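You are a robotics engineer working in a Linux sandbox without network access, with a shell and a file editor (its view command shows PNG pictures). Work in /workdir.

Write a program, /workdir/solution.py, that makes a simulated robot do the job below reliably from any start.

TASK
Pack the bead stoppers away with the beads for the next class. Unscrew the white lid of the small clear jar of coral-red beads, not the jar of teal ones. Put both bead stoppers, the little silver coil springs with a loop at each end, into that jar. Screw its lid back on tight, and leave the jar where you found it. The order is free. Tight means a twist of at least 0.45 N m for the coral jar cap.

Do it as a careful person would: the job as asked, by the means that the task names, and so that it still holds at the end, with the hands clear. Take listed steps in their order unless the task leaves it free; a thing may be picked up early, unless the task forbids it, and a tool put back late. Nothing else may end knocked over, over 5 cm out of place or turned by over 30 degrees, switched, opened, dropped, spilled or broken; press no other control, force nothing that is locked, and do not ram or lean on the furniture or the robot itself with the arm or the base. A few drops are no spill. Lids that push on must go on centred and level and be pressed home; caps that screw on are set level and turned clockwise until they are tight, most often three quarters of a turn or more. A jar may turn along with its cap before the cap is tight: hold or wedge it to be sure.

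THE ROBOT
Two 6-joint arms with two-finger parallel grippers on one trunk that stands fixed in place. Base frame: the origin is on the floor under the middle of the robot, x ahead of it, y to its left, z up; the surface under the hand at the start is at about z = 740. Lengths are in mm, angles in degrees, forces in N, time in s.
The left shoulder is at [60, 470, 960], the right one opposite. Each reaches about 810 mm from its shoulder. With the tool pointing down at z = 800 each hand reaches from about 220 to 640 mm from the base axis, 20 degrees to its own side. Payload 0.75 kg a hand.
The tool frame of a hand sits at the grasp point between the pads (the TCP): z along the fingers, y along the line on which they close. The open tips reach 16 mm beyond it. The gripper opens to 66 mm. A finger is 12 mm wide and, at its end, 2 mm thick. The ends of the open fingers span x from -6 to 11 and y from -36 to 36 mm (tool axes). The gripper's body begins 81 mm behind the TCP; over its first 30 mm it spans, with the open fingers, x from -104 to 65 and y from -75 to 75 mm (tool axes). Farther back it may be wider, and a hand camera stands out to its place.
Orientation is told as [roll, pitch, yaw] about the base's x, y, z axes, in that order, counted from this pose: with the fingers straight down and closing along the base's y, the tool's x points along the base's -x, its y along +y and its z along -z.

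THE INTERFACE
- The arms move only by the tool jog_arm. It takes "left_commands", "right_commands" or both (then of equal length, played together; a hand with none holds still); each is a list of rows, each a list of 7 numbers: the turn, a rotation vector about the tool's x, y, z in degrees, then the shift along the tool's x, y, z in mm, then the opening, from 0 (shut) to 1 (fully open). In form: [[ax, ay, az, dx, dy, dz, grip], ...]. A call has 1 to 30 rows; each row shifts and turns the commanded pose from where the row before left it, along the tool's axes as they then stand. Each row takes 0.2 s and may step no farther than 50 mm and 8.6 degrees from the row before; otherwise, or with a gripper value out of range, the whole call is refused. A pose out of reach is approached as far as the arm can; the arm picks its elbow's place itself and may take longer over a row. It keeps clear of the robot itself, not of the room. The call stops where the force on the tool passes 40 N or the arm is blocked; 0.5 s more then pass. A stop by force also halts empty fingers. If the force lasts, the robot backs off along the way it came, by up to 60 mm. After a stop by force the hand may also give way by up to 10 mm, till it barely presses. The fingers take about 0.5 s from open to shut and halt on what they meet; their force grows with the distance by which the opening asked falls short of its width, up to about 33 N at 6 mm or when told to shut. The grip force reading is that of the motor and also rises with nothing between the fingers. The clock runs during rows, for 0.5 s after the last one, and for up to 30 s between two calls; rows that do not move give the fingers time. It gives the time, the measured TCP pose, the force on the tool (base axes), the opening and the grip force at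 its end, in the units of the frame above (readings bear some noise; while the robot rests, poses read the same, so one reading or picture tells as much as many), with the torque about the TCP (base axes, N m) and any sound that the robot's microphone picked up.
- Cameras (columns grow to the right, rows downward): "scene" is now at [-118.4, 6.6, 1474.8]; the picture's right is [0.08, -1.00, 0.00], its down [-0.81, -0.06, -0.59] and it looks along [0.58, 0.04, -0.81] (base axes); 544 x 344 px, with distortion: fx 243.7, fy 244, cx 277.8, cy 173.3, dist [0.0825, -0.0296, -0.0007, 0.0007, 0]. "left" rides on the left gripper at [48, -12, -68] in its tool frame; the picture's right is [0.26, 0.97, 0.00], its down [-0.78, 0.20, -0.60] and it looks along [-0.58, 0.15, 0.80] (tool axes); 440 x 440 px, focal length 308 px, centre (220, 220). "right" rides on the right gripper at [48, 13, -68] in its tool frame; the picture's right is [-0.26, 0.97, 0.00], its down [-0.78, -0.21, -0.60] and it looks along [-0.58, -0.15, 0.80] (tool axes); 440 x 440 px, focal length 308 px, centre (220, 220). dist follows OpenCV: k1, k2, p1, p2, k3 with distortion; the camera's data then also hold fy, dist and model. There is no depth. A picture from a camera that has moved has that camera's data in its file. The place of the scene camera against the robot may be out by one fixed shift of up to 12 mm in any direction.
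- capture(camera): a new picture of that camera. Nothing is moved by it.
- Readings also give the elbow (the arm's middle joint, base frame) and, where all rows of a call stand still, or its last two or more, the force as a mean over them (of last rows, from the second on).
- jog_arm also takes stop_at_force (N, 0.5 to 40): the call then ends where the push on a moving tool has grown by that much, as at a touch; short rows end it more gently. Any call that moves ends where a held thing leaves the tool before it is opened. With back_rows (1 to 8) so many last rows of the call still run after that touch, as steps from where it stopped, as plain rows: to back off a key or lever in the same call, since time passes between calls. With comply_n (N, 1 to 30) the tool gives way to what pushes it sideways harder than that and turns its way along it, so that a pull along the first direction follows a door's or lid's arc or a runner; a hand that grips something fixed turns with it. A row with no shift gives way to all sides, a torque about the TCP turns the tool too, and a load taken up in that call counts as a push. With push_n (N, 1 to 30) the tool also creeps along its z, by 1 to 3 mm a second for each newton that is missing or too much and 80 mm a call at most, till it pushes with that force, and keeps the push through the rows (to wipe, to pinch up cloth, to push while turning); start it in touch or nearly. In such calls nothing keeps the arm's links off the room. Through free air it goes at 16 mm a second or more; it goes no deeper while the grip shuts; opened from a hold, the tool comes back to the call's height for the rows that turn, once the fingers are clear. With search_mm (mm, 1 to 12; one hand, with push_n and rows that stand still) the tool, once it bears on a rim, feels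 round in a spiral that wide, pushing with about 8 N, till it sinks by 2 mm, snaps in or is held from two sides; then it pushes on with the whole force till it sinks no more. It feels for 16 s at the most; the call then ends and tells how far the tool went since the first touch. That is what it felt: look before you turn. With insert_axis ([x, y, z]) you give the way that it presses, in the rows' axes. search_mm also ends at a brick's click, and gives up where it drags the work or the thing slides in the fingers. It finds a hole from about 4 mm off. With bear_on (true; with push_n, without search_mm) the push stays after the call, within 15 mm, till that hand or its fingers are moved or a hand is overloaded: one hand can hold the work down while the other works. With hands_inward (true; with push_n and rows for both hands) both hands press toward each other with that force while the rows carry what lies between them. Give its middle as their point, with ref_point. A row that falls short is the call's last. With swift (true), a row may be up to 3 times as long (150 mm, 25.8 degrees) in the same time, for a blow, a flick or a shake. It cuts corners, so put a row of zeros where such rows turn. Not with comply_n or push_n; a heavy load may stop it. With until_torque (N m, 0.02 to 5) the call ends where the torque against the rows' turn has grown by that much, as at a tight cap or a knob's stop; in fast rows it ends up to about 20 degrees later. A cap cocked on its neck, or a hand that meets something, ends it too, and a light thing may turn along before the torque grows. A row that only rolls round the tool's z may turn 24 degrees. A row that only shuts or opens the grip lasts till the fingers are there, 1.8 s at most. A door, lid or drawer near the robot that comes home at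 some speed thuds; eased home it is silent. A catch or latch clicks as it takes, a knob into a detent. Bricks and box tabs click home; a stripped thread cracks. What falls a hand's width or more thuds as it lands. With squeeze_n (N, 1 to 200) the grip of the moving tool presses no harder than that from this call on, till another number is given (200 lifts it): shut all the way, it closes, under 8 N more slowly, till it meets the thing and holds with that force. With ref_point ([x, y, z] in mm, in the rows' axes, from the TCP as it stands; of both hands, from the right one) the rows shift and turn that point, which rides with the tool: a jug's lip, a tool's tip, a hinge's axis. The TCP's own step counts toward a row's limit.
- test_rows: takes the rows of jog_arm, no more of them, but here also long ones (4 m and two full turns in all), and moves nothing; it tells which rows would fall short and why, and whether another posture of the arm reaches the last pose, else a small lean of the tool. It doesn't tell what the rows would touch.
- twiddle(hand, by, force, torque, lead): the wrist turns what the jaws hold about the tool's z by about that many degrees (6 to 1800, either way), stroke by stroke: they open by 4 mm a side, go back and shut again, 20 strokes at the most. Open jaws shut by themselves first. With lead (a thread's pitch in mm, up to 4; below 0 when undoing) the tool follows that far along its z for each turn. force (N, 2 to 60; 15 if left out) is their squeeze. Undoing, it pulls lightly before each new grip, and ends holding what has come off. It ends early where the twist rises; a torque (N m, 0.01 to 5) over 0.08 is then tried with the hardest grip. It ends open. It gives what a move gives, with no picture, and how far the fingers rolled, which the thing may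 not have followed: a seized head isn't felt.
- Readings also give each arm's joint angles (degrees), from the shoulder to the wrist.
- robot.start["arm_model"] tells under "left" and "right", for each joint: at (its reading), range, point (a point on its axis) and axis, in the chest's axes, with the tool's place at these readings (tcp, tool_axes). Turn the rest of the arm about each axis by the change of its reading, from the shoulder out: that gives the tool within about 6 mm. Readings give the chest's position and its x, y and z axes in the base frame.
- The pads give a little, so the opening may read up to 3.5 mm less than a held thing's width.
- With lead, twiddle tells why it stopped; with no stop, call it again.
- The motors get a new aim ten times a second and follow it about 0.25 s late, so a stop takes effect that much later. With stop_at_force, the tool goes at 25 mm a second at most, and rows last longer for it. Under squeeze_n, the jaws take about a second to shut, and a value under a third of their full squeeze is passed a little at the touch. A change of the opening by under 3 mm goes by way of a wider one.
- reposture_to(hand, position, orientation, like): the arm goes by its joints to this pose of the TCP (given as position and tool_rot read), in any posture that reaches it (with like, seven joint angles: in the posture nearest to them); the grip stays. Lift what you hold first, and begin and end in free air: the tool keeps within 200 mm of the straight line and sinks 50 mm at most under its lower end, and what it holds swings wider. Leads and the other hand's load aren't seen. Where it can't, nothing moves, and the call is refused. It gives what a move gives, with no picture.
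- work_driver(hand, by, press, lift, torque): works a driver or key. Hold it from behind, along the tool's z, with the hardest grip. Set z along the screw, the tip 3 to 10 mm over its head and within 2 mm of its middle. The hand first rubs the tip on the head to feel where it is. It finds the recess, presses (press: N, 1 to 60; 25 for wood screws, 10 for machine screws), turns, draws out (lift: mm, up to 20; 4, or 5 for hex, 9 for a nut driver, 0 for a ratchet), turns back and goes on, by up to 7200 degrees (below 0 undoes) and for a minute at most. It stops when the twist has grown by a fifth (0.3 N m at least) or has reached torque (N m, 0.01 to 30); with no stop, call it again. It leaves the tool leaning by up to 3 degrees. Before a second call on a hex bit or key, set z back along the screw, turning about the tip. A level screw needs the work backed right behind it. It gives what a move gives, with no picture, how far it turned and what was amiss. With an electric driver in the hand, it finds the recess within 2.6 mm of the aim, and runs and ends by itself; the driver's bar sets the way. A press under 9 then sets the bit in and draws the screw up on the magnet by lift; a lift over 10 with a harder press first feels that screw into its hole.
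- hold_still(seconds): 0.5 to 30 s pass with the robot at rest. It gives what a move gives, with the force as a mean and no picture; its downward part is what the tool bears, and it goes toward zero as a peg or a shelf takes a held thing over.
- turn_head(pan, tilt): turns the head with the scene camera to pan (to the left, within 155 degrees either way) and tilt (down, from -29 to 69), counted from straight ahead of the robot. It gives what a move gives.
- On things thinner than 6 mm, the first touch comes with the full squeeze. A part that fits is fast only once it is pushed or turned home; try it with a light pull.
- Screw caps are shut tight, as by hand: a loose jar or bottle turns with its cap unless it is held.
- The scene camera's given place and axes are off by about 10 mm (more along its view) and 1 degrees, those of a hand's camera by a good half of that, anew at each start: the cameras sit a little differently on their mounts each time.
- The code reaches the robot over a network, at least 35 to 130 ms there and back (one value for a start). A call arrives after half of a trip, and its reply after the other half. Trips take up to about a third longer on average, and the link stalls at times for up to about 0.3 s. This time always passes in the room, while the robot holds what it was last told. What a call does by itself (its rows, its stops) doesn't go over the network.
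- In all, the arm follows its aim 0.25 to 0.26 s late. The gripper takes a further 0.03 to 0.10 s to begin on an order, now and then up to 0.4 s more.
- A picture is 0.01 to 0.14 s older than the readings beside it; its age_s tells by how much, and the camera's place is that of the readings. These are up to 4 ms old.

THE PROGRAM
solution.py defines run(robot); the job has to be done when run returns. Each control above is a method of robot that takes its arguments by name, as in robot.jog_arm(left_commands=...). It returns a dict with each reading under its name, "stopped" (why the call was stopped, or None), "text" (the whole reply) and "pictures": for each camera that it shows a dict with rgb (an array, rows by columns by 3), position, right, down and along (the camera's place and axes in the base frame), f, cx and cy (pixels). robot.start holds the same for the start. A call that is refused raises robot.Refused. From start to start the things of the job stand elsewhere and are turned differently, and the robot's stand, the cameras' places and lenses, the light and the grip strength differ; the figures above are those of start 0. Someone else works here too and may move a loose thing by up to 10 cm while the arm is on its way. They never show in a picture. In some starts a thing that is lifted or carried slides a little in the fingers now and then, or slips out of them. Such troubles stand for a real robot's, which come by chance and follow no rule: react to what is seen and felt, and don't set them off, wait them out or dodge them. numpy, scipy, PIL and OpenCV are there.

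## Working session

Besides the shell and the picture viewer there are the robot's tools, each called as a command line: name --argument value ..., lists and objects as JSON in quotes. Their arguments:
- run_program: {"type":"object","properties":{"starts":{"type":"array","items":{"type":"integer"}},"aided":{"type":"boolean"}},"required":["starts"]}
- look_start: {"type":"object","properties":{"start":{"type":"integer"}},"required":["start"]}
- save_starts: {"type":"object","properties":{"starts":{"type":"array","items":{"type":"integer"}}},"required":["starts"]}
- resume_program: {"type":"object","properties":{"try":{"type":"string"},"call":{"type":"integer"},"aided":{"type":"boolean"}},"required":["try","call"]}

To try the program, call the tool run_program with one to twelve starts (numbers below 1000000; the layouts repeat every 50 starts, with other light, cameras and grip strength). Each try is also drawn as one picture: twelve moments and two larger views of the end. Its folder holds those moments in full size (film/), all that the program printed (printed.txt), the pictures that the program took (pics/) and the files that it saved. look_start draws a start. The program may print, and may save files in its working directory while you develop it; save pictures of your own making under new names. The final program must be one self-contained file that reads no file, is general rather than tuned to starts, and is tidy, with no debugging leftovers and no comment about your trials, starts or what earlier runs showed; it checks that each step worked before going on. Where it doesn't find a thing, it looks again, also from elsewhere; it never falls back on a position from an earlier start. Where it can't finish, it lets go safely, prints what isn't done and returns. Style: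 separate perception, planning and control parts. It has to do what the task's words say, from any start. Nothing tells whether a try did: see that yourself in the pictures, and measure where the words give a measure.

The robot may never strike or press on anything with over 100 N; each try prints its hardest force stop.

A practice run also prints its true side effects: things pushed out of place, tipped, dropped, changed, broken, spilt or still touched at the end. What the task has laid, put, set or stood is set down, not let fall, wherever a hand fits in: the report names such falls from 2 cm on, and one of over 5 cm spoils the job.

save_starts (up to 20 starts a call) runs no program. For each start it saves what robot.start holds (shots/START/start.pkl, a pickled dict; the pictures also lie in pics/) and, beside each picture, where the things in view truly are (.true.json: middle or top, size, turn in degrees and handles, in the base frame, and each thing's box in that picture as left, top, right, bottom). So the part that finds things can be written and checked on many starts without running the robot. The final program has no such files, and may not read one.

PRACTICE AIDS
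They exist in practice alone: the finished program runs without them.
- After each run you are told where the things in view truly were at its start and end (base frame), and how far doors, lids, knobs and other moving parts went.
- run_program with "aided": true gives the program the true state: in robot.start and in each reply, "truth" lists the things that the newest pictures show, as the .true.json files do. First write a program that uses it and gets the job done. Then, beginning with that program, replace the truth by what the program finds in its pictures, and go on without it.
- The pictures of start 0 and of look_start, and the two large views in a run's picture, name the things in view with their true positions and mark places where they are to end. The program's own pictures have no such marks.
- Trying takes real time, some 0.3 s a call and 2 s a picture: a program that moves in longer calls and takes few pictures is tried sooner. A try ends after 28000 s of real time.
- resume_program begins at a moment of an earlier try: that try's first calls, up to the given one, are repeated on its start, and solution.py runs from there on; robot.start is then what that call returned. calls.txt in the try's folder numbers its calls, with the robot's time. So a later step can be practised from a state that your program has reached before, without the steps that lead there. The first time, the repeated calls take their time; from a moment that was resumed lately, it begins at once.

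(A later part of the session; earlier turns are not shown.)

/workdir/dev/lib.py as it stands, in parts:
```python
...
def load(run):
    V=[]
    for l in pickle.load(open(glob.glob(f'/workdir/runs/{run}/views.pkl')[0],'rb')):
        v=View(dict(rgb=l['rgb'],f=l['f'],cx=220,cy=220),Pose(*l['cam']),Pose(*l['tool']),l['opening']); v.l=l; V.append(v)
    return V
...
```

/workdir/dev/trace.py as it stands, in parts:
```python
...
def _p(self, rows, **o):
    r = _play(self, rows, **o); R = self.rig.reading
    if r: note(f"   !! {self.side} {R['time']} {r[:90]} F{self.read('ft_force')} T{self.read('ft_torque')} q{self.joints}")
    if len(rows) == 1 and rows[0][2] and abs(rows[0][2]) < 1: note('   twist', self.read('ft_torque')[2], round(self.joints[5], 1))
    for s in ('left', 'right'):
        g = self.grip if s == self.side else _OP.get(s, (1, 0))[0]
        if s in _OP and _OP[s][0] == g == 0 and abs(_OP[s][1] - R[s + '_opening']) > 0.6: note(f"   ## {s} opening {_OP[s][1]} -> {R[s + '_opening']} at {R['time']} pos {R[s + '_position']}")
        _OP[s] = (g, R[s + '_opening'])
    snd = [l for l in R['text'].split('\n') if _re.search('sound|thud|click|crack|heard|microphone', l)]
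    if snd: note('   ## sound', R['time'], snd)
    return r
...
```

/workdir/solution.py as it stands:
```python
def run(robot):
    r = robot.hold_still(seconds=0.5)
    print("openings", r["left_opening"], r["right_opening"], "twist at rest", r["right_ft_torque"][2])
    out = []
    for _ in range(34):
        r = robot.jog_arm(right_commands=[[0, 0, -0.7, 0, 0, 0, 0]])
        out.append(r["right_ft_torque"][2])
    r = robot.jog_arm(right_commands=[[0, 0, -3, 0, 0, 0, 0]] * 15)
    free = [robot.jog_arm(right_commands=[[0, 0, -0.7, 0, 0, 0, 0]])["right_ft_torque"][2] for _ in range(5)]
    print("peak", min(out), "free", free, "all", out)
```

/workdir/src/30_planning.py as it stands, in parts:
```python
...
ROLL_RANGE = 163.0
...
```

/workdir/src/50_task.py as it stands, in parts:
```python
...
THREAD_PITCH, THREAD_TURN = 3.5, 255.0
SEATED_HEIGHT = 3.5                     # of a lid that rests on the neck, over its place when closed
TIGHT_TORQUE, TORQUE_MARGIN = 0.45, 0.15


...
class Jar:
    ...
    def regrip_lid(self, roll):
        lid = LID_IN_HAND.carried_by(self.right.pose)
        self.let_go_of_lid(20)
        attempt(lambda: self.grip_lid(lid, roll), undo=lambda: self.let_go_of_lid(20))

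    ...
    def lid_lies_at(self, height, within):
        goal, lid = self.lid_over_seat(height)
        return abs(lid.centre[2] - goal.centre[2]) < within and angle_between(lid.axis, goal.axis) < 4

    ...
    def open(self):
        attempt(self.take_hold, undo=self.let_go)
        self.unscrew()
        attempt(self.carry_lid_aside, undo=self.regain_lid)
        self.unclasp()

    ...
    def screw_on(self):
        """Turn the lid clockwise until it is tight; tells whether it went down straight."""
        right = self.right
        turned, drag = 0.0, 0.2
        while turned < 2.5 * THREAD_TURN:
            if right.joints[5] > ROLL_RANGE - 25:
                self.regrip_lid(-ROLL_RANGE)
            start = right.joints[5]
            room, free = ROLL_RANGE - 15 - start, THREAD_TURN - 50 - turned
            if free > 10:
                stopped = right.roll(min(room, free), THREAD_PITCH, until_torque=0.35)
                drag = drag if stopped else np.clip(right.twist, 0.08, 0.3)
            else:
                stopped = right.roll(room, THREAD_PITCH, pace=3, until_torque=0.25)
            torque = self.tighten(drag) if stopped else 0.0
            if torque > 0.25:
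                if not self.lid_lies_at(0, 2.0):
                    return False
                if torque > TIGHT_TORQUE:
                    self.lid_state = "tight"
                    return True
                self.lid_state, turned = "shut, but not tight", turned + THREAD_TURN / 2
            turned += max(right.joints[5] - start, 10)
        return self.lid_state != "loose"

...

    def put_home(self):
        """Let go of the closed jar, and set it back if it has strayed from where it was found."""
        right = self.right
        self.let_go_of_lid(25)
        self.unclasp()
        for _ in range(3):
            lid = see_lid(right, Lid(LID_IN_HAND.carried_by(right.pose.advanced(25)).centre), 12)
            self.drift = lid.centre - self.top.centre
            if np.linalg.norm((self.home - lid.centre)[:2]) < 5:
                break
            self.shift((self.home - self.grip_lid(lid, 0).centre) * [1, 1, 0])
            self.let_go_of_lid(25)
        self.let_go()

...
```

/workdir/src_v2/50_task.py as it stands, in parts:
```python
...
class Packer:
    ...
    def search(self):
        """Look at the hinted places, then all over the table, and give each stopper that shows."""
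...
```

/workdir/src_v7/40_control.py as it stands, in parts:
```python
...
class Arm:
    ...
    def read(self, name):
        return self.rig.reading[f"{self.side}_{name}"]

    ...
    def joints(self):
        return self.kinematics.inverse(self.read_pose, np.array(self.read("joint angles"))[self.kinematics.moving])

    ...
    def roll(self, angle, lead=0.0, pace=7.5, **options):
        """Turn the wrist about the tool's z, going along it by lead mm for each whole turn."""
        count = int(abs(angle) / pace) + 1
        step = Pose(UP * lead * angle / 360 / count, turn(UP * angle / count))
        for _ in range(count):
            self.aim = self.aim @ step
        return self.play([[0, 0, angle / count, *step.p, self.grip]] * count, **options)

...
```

```bash
cd /workdir; cat dev/dbg.py | head -40; f=$(ls shots/*/pics/*.true.json | head -1); python3 -c "
import json,sys
d=json.load(open('$f')); 
for t in (d if isinstance(d,list) else d.get('things',d)):
    if 'coral' in str(t): print(t)
"; sed -n 38,56p runs/037_start43/calls.txt | sed 's/ s / /; s/jog_arm/j/' | tr '\n' ';'; ls runs/037_start43/pics | grep png | sed -n 14,24p | tr '\n' ' '
```

```text
import pickle as _pk, re as _re
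np.set_printoptions(suppress=True, linewidth=220, precision=1)
LOG = []
def say(*a): print(*a)
def tr(rig, name): return [t for t in rig.reading.get('truth', []) if t['name'] == name]
def trs(rig):
    return ' '.join(f"{n[-7:]}{t['centre']}y{t['yaw']:.0f}t{t['tilt']}".replace('.0', '') for n in ('coral bead jar', 'coral jar cap', 'spring bead stopper') for t in tr(rig, n))
_look = Arm.look
def _logged_look(self):
    v = _look(self)
    LOG.append(dict(side=self.side, rgb=v.rgb.astype(np.uint8), cam=(v.camera.p, v.camera.R), tool=(v.tool.p, v.tool.R), opening=v.opening,
                    f=v.focal[0], truth=self.rig.reading.get('truth'), time=self.rig.reading['time'], lean=self.lean))
    return v
Arm.look = _logged_look
def dump(): _pk.dump(LOG, open('views.pkl', 'wb'))
CALLS=[]
_call=Rig.call
def _logged_call(self,control,**a):
    r=_call(self,control,**a)
    if control!='capture': CALLS.append(dict(control=control,args=a,reply={k:v for k,v in r.items() if k not in('pictures','truth')}))
    return r
Rig.call=_logged_call
def dump(): _pk.dump(LOG, open('views.pkl', 'wb')); _pk.dump(CALLS, open('calls.pkl', 'wb'))
{'name': 'coral bead jar', 'centre': [350.0, -150.0, 836.0], 'size': [56.0, 56.0, 72.0], 'yaw': -90.0, 'tilt': 0, 'foot_top_z': [800.0, 872.0]}
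{'name': 'coral jar cap', 'centre': [350.0, -150.0, 869.0], 'size': [57.0, 57.0, 11.0], 'yaw': -90.0, 'tilt': 0, 'foot_top_z': [864.0, 875.0]}
38 61.0 j;39 63.1 j;40 63.3 capture;41 65.1 j;42 66.9 j;43 73.5 j;44 77.0 j;45 79.0 j;46 79.2 capture;47 82.0 j;48 85.1 j;49 86.4 j;50 88.9 j;51 90.9 j;52 95.4 j;53 95.6 capture;54 98.7 j;55 98.8 capture;56 103.2 j;033_left.png 035_left.png 036_left.png 039_right.png 044_right.png 049_right.png 057_left.png 066_left.png 069_left.png 074_left.png 080_left.png 
```

```bash
cd /workdir; cat > dev/probe_curve.py <<'E'
import numpy as np
def run(robot):
    def state():
        t = np.mean([robot.hold_still(seconds=0.5)["right_ft_torque"][2] for _ in range(3)])
        r = robot.hold_still(seconds=0.5)
        tr = {x["name"]: x for x in robot.capture(camera="left")["truth"]}
        cap, jar = tr["coral jar cap"]["yaw"], tr["coral bead jar"]["yaw"]
        print(f"{r['right_joint angles'][6]:.1f}:{t:+.2f}:{cap - jar:.0f}", end="  ")
        return t
    state()
    print("\nundo")
    for _ in range(26):
        robot.jog_arm(right_commands=[[0, 0, -1.0, 0, 0, 0, 0]]); state()
    print("\ntighten")
    for _ in range(40):
        robot.jog_arm(right_commands=[[0, 0, 1.0, 0, 0, 0, 0]])
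        if state() > 0.9: break
    print("\nundo")
    for _ in range(20):
        robot.jog_arm(right_commands=[[0, 0, -1.5, 0, 0, 0, 0]]); state()
E
cp dev/probe_curve.py solution.py
```

```text
(no output)
```

resume_program --try "037_start43" --call 177 --aided true

```text
start 43: the program ran to its end; ended at 767 s after 497 calls; force stops 0; side effects: jar coral is still touched; jar coral/cap is still touched; picture: runs/041_start43/film.png
truly, at the start (base frame, mm): coral bead jar middle [350.0, -200.0, 836.0], turned -90.0 degrees; spring bead stopper middle [239.0, 15.0, 745.0], turned 23.0 degrees; spring bead stopper middle [396.0, 98.0, 745.0], turned 12.0 degrees; coral jar cap middle [350.0, -200.0, 869.0], turned -90.0 degrees; acrylic block middle [350.0, -200.0, 770.0], turned -90.0 degrees; silver band ring middle [500.0, 0.0, 742.0], turned -90.0 degrees; silver signet ring middle [500.0, -40.0, 744.0], turned -90.0 degrees; repair dish middle [540.0, 110.0, 752.0], turned -90.0 degrees; silver bangle middle [570.0, -20.0, 743.0], turned -90.0 degrees; round resin pendant middle [530.0, -160.0, 742.0], turned -90.0 degrees; bead dish middle [515.0, 260.0, 757.0], turned -90.0 degrees
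truly, at the end (base frame, mm): coral bead jar middle [352.0, -201.0, 837.0], turned -92.0 degrees; spring bead stopper middle [364.0, -202.0, 838.0], turned 105.0 degrees; spring bead stopper middle [349.0, -206.0, 834.0], turned -69.0 degrees; coral jar cap middle [352.0, -202.0, 870.0], turned -5.0 degrees; acrylic block middle [350.0, -200.0, 770.0], turned -90.0 degrees; oval resin pendant middle [530.0, -220.0, 742.0], turned -90.0 degrees; round resin pendant middle [530.0, -160.0, 742.0], turned -90.0 degrees; silver bangle middle [570.0, -20.0, 743.0], turned -90.0 degrees; hand mirror middle [585.0, -365.0, 746.0], turned 0.0 degrees; repair dish middle [540.0, 110.0, 752.0], turned -90.0 degrees; lamp tray middle [765.0, -210.0, 759.0], slid to 0.0 (shut 0.0, open 100.0); bead scale middle [585.0, -560.0, 749.0], turned -90.0 degrees
truly, parts that move: lamp tray slides from 0 (shut) to 100 (open) mm: 0 at the start, 0 to 0 on the way, 0 at the end
94.1:+0.69:69  
undo
94.2:+0.49:69  94.3:+0.24:69  94.2:+0.04:69  94.1:-0.17:69  93.8:-0.42:69  92.8:-0.52:70  91.6:-0.49:71  91.2:-0.60:71  89.0:-0.37:73  87.9:-0.37:74  87.6:-0.47:75  86.0:-0.29:76  84.3:-0.23:78  83.1:-0.15:79  82.1:-0.12:80  81.3:-0.09:81  80.0:-0.18:82  79.4:-0.17:83  78.3:-0.07:84  77.1:-0.05:85  76.0:-0.06:86  74.9:-0.06:88  73.9:-0.04:89  72.8:-0.06:90  71.7:-0.02:91  70.8:-0.04:91  
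tighten
71.0:+0.10:91  72.1:+0.09:90  72.7:+0.10:90  74.0:+0.08:88  75.2:+0.09:87  75.7:+0.08:87  77.0:+0.07:85  78.2:+0.05:84  78.9:+0.07:83  80.1:+0.07:82  81.1:+0.09:81  82.1:+0.10:80  83.0:+0.16:80  83.8:+0.16:79  84.9:+0.21:78  85.4:+0.24:77  86.3:+0.24:76  87.3:+0.27:75  88.7:+0.30:74  89.3:+0.34:74  90.5:+0.37:73  90.8:+0.53:72  91.8:+0.51:71  93.0:+0.46:71  94.0:+0.48:70  94.3:+0.67:70  95.8:+0.55:69  96.0:+0.70:68  97.3:+0.59:67  97.6:+0.75:67  99.3:+0.64:65  100.2:+0.68:64  101.2:+0.75:64  101.5:+0.86:63  103.2:+0.79:62  103.3:+0.91:62  
undo
103.7:+0.46:61  103.7:+0.15:61  103.4:-0.15:62  103.0:-0.55:62  102.4:-0.77:62  100.6:-0.79:64  99.2:-0.75:65  96.7:-0.64:67  95.6:-0.72:69  94.3:-0.64:70  91.6:-0.40:73  89.9:-0.34:74  88.3:-0.29:76  86.4:-0.20:78  84.7:-0.15:79  83.3:-0.25:81  81.3:-0.06:83  79.7:-0.08:85  78.6:-0.04:86  76.9:-0.06:87
```

resume_program --try "037_start43" --call 42 --aided true

```text
start 43: the program ran to its end; ended at 458 s after 419 calls; force stops 0; side effects: jar coral is still touched; jar coral/cap is still touched; picture: runs/042_start43/film.png
truly, at the start (base frame, mm): coral bead jar middle [350.0, -200.0, 836.0], turned -90.0 degrees; spring bead stopper middle [239.0, 15.0, 745.0], turned 23.0 degrees; spring bead stopper middle [396.0, 98.0, 745.0], turned 12.0 degrees; coral jar cap middle [350.0, -200.0, 869.0], turned -90.0 degrees; acrylic block middle [350.0, -200.0, 770.0], turned -90.0 degrees; silver band ring middle [500.0, 0.0, 742.0], turned -90.0 degrees; silver signet ring middle [500.0, -40.0, 744.0], turned -90.0 degrees; repair dish middle [540.0, 110.0, 752.0], turned -90.0 degrees; silver bangle middle [570.0, -20.0, 743.0], turned -90.0 degrees; round resin pendant middle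 [530.0, -160.0, 742.0], turned -90.0 degrees; bead dish middle [515.0, 260.0, 757.0], turned -90.0 degrees
truly, at the end (base frame, mm): coral bead jar middle [352.0, -200.0, 837.0], turned -92.0 degrees; coral jar cap middle [351.0, -199.0, 871.0], turned -58.0 degrees; acrylic block middle [350.0, -200.0, 770.0], turned -90.0 degrees; oval resin pendant middle [530.0, -220.0, 742.0], turned -90.0 degrees; round resin pendant middle [530.0, -160.0, 742.0], turned -90.0 degrees; silver bangle middle [570.0, -20.0, 743.0], turned -90.0 degrees; hand mirror middle [585.0, -365.0, 746.0], turned 0.0 degrees; repair dish middle [540.0, 110.0, 752.0], turned -90.0 degrees; lamp tray middle [765.0, -210.0, 759.0], slid to 0.0 (shut 0.0, open 100.0); bead scale middle [585.0, -560.0, 749.0], turned -90.0 degrees
truly, parts that move: cleaner start key slides from 0 (shut) to 2 (open) mm: -0 at the start, -0 to -0 on the way, -0 at the end; lamp timer key slides from 0 (shut) to 2 (open) mm: -0 at the start, -0 to -0 on the way, -0 at the end; lamp tray slides from 0 (shut) to 100 (open) mm: 0 at the start, 0 to 0 on the way, 0 at the end
161.4:-0.02:0  
undo
161.2:-0.13:0  161.1:-0.35:0  161.0:-0.54:0  160.7:-0.78:0  160.3:-1.01:1  158.9:-0.85:2  158.5:-0.98:2  157.6:-0.95:3  156.0:-0.88:5  155.3:-1.00:5  154.4:-1.00:6  153.4:-0.98:7  152.2:-0.95:8  150.2:-0.74:10  149.7:-0.82:11  148.5:-0.80:12  146.9:-0.63:13  145.7:-0.58:14  145.1:-0.67:15  143.5:-0.51:17  142.5:-0.61:18  141.0:-0.38:19  140.1:-0.44:20  138.8:-0.33:21  137.8:-0.34:22  136.6:-0.28:24  
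tighten
136.6:-0.14:24  136.9:+0.07:23  137.5:+0.23:23  138.4:+0.27:22  139.3:+0.28:21  140.5:+0.32:20  140.9:+0.44:20  141.7:+0.43:19  142.9:+0.46:18  144.0:+0.45:17  144.4:+0.50:17  145.8:+0.57:16  146.0:+0.62:16  147.6:+0.54:15  148.7:+0.56:14  148.8:+0.68:13  150.3:+0.64:12  151.4:+0.64:12  151.5:+0.82:12  153.2:+0.70:10  153.2:+0.84:10  154.6:+0.75:9  155.3:+0.91:8  
undo
155.3:+0.46:8  155.3:+0.28:8  155.2:-0.11:9  154.7:-0.47:9  154.2:-0.76:9  152.6:-0.72:11  150.5:-0.64:12  149.5:-0.70:13  147.4:-0.67:15  145.9:-0.64:17  144.2:-0.59:19  141.9:-0.38:21  140.2:-0.29:23  138.2:-0.26:24  136.6:-0.17:26  135.1:-0.07:28  133.5:-0.05:29  131.9:-0.09:31  130.3:-0.08:33  128.7:-0.07:34
```

```bash
cd /workdir; cat > dev/probe_up.py <<'E'
import numpy as np, re
def run(robot):
    print(robot.start.get("arm_model", {}).get("right", {}).get("range"))
    for k in range(30):
        r = robot.jog_arm(right_commands=[[0, 0, 1.0, 0, 0, 0, 0]])
        tr = {x["name"]: x for x in robot.capture(camera="left")["truth"]}
        cap, jar = tr["coral jar cap"]["yaw"], tr["coral bead jar"]["yaw"]
        snd = [l for l in r["text"].split("\n") if re.search("sound|crack|heard|click", l)]
        print(f"{r['right_joint angles'][6]:.1f}:{r['right_ft_torque'][2]:+.2f}:{cap - jar:.0f}/{jar:.0f}", snd or "", end=" ")
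        if snd or r['right_ft_torque'][2] > 1.5: break
E
cp dev/probe_up.py solution.py; python3 -c "
import pickle,glob
s=pickle.load(open(glob.glob('shots/*/start.pkl')[0],'rb')); print(s['arm_model']['right']['range'])"
```

```text
[[-175.0, 175.0], [-104.0, 70.0], [0.0, 0.0], [2.0, 178.0], [-175.0, 175.0], [-105.0, 126.0], [-175.0, 175.0]]
```

resume_program --try "037_start43" --call 177 --aided true

```text
start 43: the program ran to its end; ended at 333 s after 60 calls; force stops 0; side effects: jar coral is still touched; jar coral/cap is still touched; picture: runs/043_start43/film.png
truly, at the start (base frame, mm): coral bead jar middle [350.0, -200.0, 836.0], turned -90.0 degrees; spring bead stopper middle [239.0, 15.0, 745.0], turned 23.0 degrees; spring bead stopper middle [396.0, 98.0, 745.0], turned 12.0 degrees; coral jar cap middle [350.0, -200.0, 869.0], turned -90.0 degrees; acrylic block middle [350.0, -200.0, 770.0], turned -90.0 degrees; silver band ring middle [500.0, 0.0, 742.0], turned -90.0 degrees; silver signet ring middle [500.0, -40.0, 744.0], turned -90.0 degrees; repair dish middle [540.0, 110.0, 752.0], turned -90.0 degrees; silver bangle middle [570.0, -20.0, 743.0], turned -90.0 degrees; round resin pendant middle [530.0, -160.0, 742.0], turned -90.0 degrees; bead dish middle [515.0, 260.0, 757.0], turned -90.0 degrees
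truly, at the end (base frame, mm): coral bead jar middle [353.0, -202.0, 836.0], turned -93.0 degrees; spring bead stopper middle [367.0, -198.0, 838.0], turned 110.0 degrees; spring bead stopper middle [350.0, -206.0, 834.0], turned -69.0 degrees; coral jar cap middle [352.0, -202.0, 870.0], turned -39.0 degrees; acrylic block middle [350.0, -200.0, 770.0], turned -90.0 degrees; oval resin pendant middle [530.0, -220.0, 742.0], turned -90.0 degrees; round resin pendant middle [530.0, -160.0, 742.0], turned -90.0 degrees; silver bangle middle [570.0, -20.0, 743.0], turned -90.0 degrees; hand mirror middle [585.0, -365.0, 746.0], turned 0.0 degrees; repair dish middle [540.0, 110.0, 752.0], turned -90.0 degrees; lamp tray middle [765.0, -210.0, 759.0], slid to 0.0 (shut 0.0, open 100.0); bead scale middle [585.0, -560.0, 749.0], turned -90.0 degrees
truly, parts that move: lamp tray slides from 0 (shut) to 100 (open) mm: 0 at the start, 0 to 0 on the way, 0 at the end
[[-175.0, 175.0], [-104.0, 70.0], [0.0, 0.0], [2.0, 178.0], [-175.0, 175.0], [-105.0, 126.0], [-175.0, 175.0]]
95.1:+0.62:68/-91  95.8:+0.78:67/-91  97.0:+0.81:66/-91  98.0:+0.75:65/-91  98.6:+0.87:64/-91  99.5:+0.78:63/-91  100.2:+0.90:63/-91  101.7:+0.93:61/-91  102.1:+1.00:61/-91  103.3:+0.89:60/-91  104.1:+0.98:59/-91  105.4:+0.87:58/-91  105.7:+1.06:57/-91  106.6:+1.04:56/-91  108.1:+0.89:55/-91  108.9:+1.02:54/-91  109.6:+1.06:53/-91  110.4:+1.15:54/-92  110.9:+1.22:53/-92  111.5:+1.34:54/-93  112.7:+1.36:54/-93  113.6:+1.31:54/-93  115.1:+1.22:54/-93  117.7:+0.74:54/-93  118.4:+0.76:54/-93  119.3:+0.87:54/-93  120.2:+0.86:54/-93  121.2:+0.91:54/-93  122.4:+0.94:54/-93  123.3:+0.77:54/-93
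```

resume_program --try "037_start41" --call 165 --aided true

```text
start 41: the program ran to its end; ended at 290 s after 56 calls; force stops 0; side effects: jar coral is still touched; jar coral/cap is still touched; picture: runs/044_start41/film.png
truly, at the start (base frame, mm): coral bead jar middle [450.0, -150.0, 836.0], turned -90.0 degrees; spring bead stopper middle [330.0, 30.0, 745.0], turned -178.0 degrees; spring bead stopper middle [498.0, 82.0, 745.0], turned -80.0 degrees; coral jar cap middle [450.0, -150.0, 869.0], turned -90.0 degrees; acrylic block middle [450.0, -150.0, 770.0], turned -90.0 degrees; silver band ring middle [600.0, 50.0, 742.0], turned -90.0 degrees; silver signet ring middle [600.0, 10.0, 744.0], turned -90.0 degrees
truly, at the end (base frame, mm): coral bead jar middle [445.0, -149.0, 836.0], turned -85.0 degrees; spring bead stopper middle [449.0, -151.0, 836.0], turned 123.0 degrees; spring bead stopper middle [435.0, -158.0, 836.0], turned -64.0 degrees; coral jar cap middle [444.0, -150.0, 870.0], turned -35.0 degrees; acrylic block middle [450.0, -150.0, 770.0], turned -90.0 degrees; round resin pendant middle [630.0, -110.0, 742.0], turned -90.0 degrees; silver bangle middle [670.0, 30.0, 743.0], turned -90.0 degrees; tool drawer middle [504.0, 92.0, 637.0], slid to 0.0 (shut 0.0, open 340.0); hand mirror middle [685.0, -315.0, 746.0], turned 0.0 degrees; packing drawer middle [504.0, -437.0, 637.0], slid to 0.0 (shut 0.0, open 340.0); repair dish middle [640.0, 160.0, 752.0], turned -90.0 degrees; lamp tray middle [865.0, -160.0, 759.0], slid to 0.0 (shut 0.0, open 100.0)
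truly, parts that move: tool drawer slides from 0 (shut) to 340 (open) mm: 0 at the start, 0 to 0 on the way, 0 at the end; cleaner start key slides from 0 (shut) to 2 (open) mm: -0 at the start, -0 to -0 on the way, -0 at the end; packing drawer slides from 0 (shut) to 340 (open) mm: 0 at the start, 0 to 0 on the way, 0 at the end; lamp timer key slides from 0 (shut) to 2 (open) mm: -0 at the start, -0 to -0 on the way, -0 at the end; turntable key slides from 0 (shut) to 2 (open) mm: -0 at the start, -0 to -0 on the way, -0 at the end; lamp tray slides from 0 (shut) to 100 (open) mm: 0 at the start, 0 to 0 on the way, 0 at the end
[[-175.0, 175.0], [-104.0, 70.0], [0.0, 0.0], [2.0, 178.0], [-175.0, 175.0], [-105.0, 126.0], [-175.0, 175.0]]
96.7:+0.70:62/-83  97.6:+0.76:62/-83  98.5:+0.75:61/-83  99.8:+0.82:59/-83  100.5:+0.84:60/-84  101.4:+0.86:59/-84  102.3:+0.93:58/-84  103.1:+0.96:57/-84  104.0:+0.97:56/-84  105.2:+1.01:55/-84  105.8:+1.00:55/-84  107.1:+0.96:53/-84  107.9:+0.97:53/-84  109.2:+0.97:51/-84  109.8:+0.97:51/-84  111.5:+0.79:51/-84  112.8:+0.77:51/-84  113.4:+0.77:51/-84  114.5:+0.85:50/-84  116.0:+0.67:50/-84  116.7:+0.83:50/-84  117.3:+0.92:50/-84  117.6:+1.10:50/-84  118.1:+1.19:50/-84  118.9:+1.26:50/-84  119.5:+1.34:50/-84  120.3:+1.44:51/-85  120.9:+1.52:50/-85
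```

```bash
cd /workdir; python3 - <<'E'
p='src/50_task.py'; s=open(p).read()
s=s.replace("""TIGHT_TORQUE, TORQUE_MARGIN = 0.45, 0.15
""","""TIGHT_TORQUE, TORQUE_MARGIN = 0.45, 0.15        # the margin is for the wrist's friction, which grows with the load
SNUG_TORQUE, AIMED_TORQUE = 0.3, 0.76
""")
old=s[s.index("            torque = self.tighten(drag) if stopped else 0.0\n"):s.index("    def put_home(self):")]
new='''            if stopped and self.tighten(SNUG_TORQUE, drag) > SNUG_TORQUE:
                if not self.lid_lies_at(0, 2.0):
                    return False
                if self.tighten(AIMED_TORQUE, drag) > TIGHT_TORQUE + TORQUE_MARGIN:
                    self.lid_state = "tight"
                    return True
                self.lid_state, turned = "shut, but not tight", turned + THREAD_TURN / 2
            turned += max(right.joints[5] - start, 10)
        return self.lid_state != "loose"

    def tighten(self, aim, drag):
        """Wind the wrist up degree by degree until the torque reaches aim or grows no more; gives the greatest torque
        beyond the wrist's own drag. The lid moves in jerks, so only the mean over three steps counts."""
        right = self.right
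        twists, peak, steps_since_peak = [0.0, 0.0], 0.0, 0
        while peak <= aim and steps_since_peak < 8 and len(twists) < 40 and right.joints[5] < ROLL_RANGE + 5:
            right.roll(1.0)
            twists.append(right.twist - drag)
            torque = np.mean(twists[-3:])
            peak, steps_since_peak = (torque, 0) if torque > peak else (peak, steps_since_peak + 1)
        return peak

'''
s=s.replace(old,new)
s=s.replace("""            if right.joints[5] > ROLL_RANGE - 25:
                self.regrip_lid(-ROLL_RANGE)
            start = right.joints[5]
            room, free = ROLL_RANGE - 15 - start, THREAD_TURN - 50 - turned
""","""            if right.joints[5] > ROLL_RANGE - 35:
                self.regrip_lid(-ROLL_RANGE)
            start = right.joints[5]
            room, free = ROLL_RANGE - 25 - start, THREAD_TURN - 50 - turned
""")
open(p,'w').write(s)
t=open('dev/trace.py').read()
t=t.replace("abs(rows[0][2]) < 1:","abs(rows[0][2]) < 1.01:")
open('dev/trace.py','w').write(t)
E
sed -n '/def screw_on/,/def put_home/p' src/50_task.py; grep -h -B1 -m1 ' twist' runs/033_start*/trace.txt | grep twist | tr '\n' ' '; ./build.sh src/50_task.py dev/dbg.py dev/trace.py
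```

```text
    def screw_on(self):
        """Turn the lid clockwise until it is tight; tells whether it went down straight."""
        right = self.right
        turned, drag = 0.0, 0.2
        while turned < 2.5 * THREAD_TURN:
            if right.joints[5] > ROLL_RANGE - 35:
                self.regrip_lid(-ROLL_RANGE)
            start = right.joints[5]
            room, free = ROLL_RANGE - 25 - start, THREAD_TURN - 50 - turned
            if free > 10:
                stopped = right.roll(min(room, free), THREAD_PITCH, until_torque=0.35)
                drag = drag if stopped else np.clip(right.twist, 0.08, 0.3)
            else:
                stopped = right.roll(room, THREAD_PITCH, pace=3, until_torque=0.25)
            if stopped and self.tighten(SNUG_TORQUE, drag) > SNUG_TORQUE:
                if not self.lid_lies_at(0, 2.0):
                    return False
                if self.tighten(AIMED_TORQUE, drag) > TIGHT_TORQUE + TORQUE_MARGIN:
                    self.lid_state = "tight"
                    return True
                self.lid_state, turned = "shut, but not tight", turned + THREAD_TURN / 2
            turned += max(right.joints[5] - start, 10)
        return self.lid_state != "loose"

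    def tighten(self, aim, drag):
        """Wind the wrist up degree by degree until the torque reaches aim or grows no more; gives the greatest torque
        beyond the wrist's own drag. The lid moves in jerks, so only the mean over three steps counts."""
        right = self.right
        twists, peak, steps_since_peak = [0.0, 0.0], 0.0, 0
        while peak <= aim and steps_since_peak < 8 and len(twists) < 40 and right.joints[5] < ROLL_RANGE + 5:
            right.roll(1.0)
            twists.append(right.twist - drag)
            torque = np.mean(twists[-3:])
            peak, steps_since_peak = (torque, 0) if torque > peak else (peak, steps_since_peak + 1)
        return peak

    def put_home(self):
   twist -0.02 88.6    twist -0.03 89.4    twist 0.02 90.7    twist 0.11 85.6    twist -0.03 89.0    twist 0.05 -0.0    twist -0.02 92.4    twist 0.04 -0.1    twist -0.04 89.6    twist -0.06 90.2    twist -0.01 90.1    twist 0.0 91.8 1884 solution.py
```

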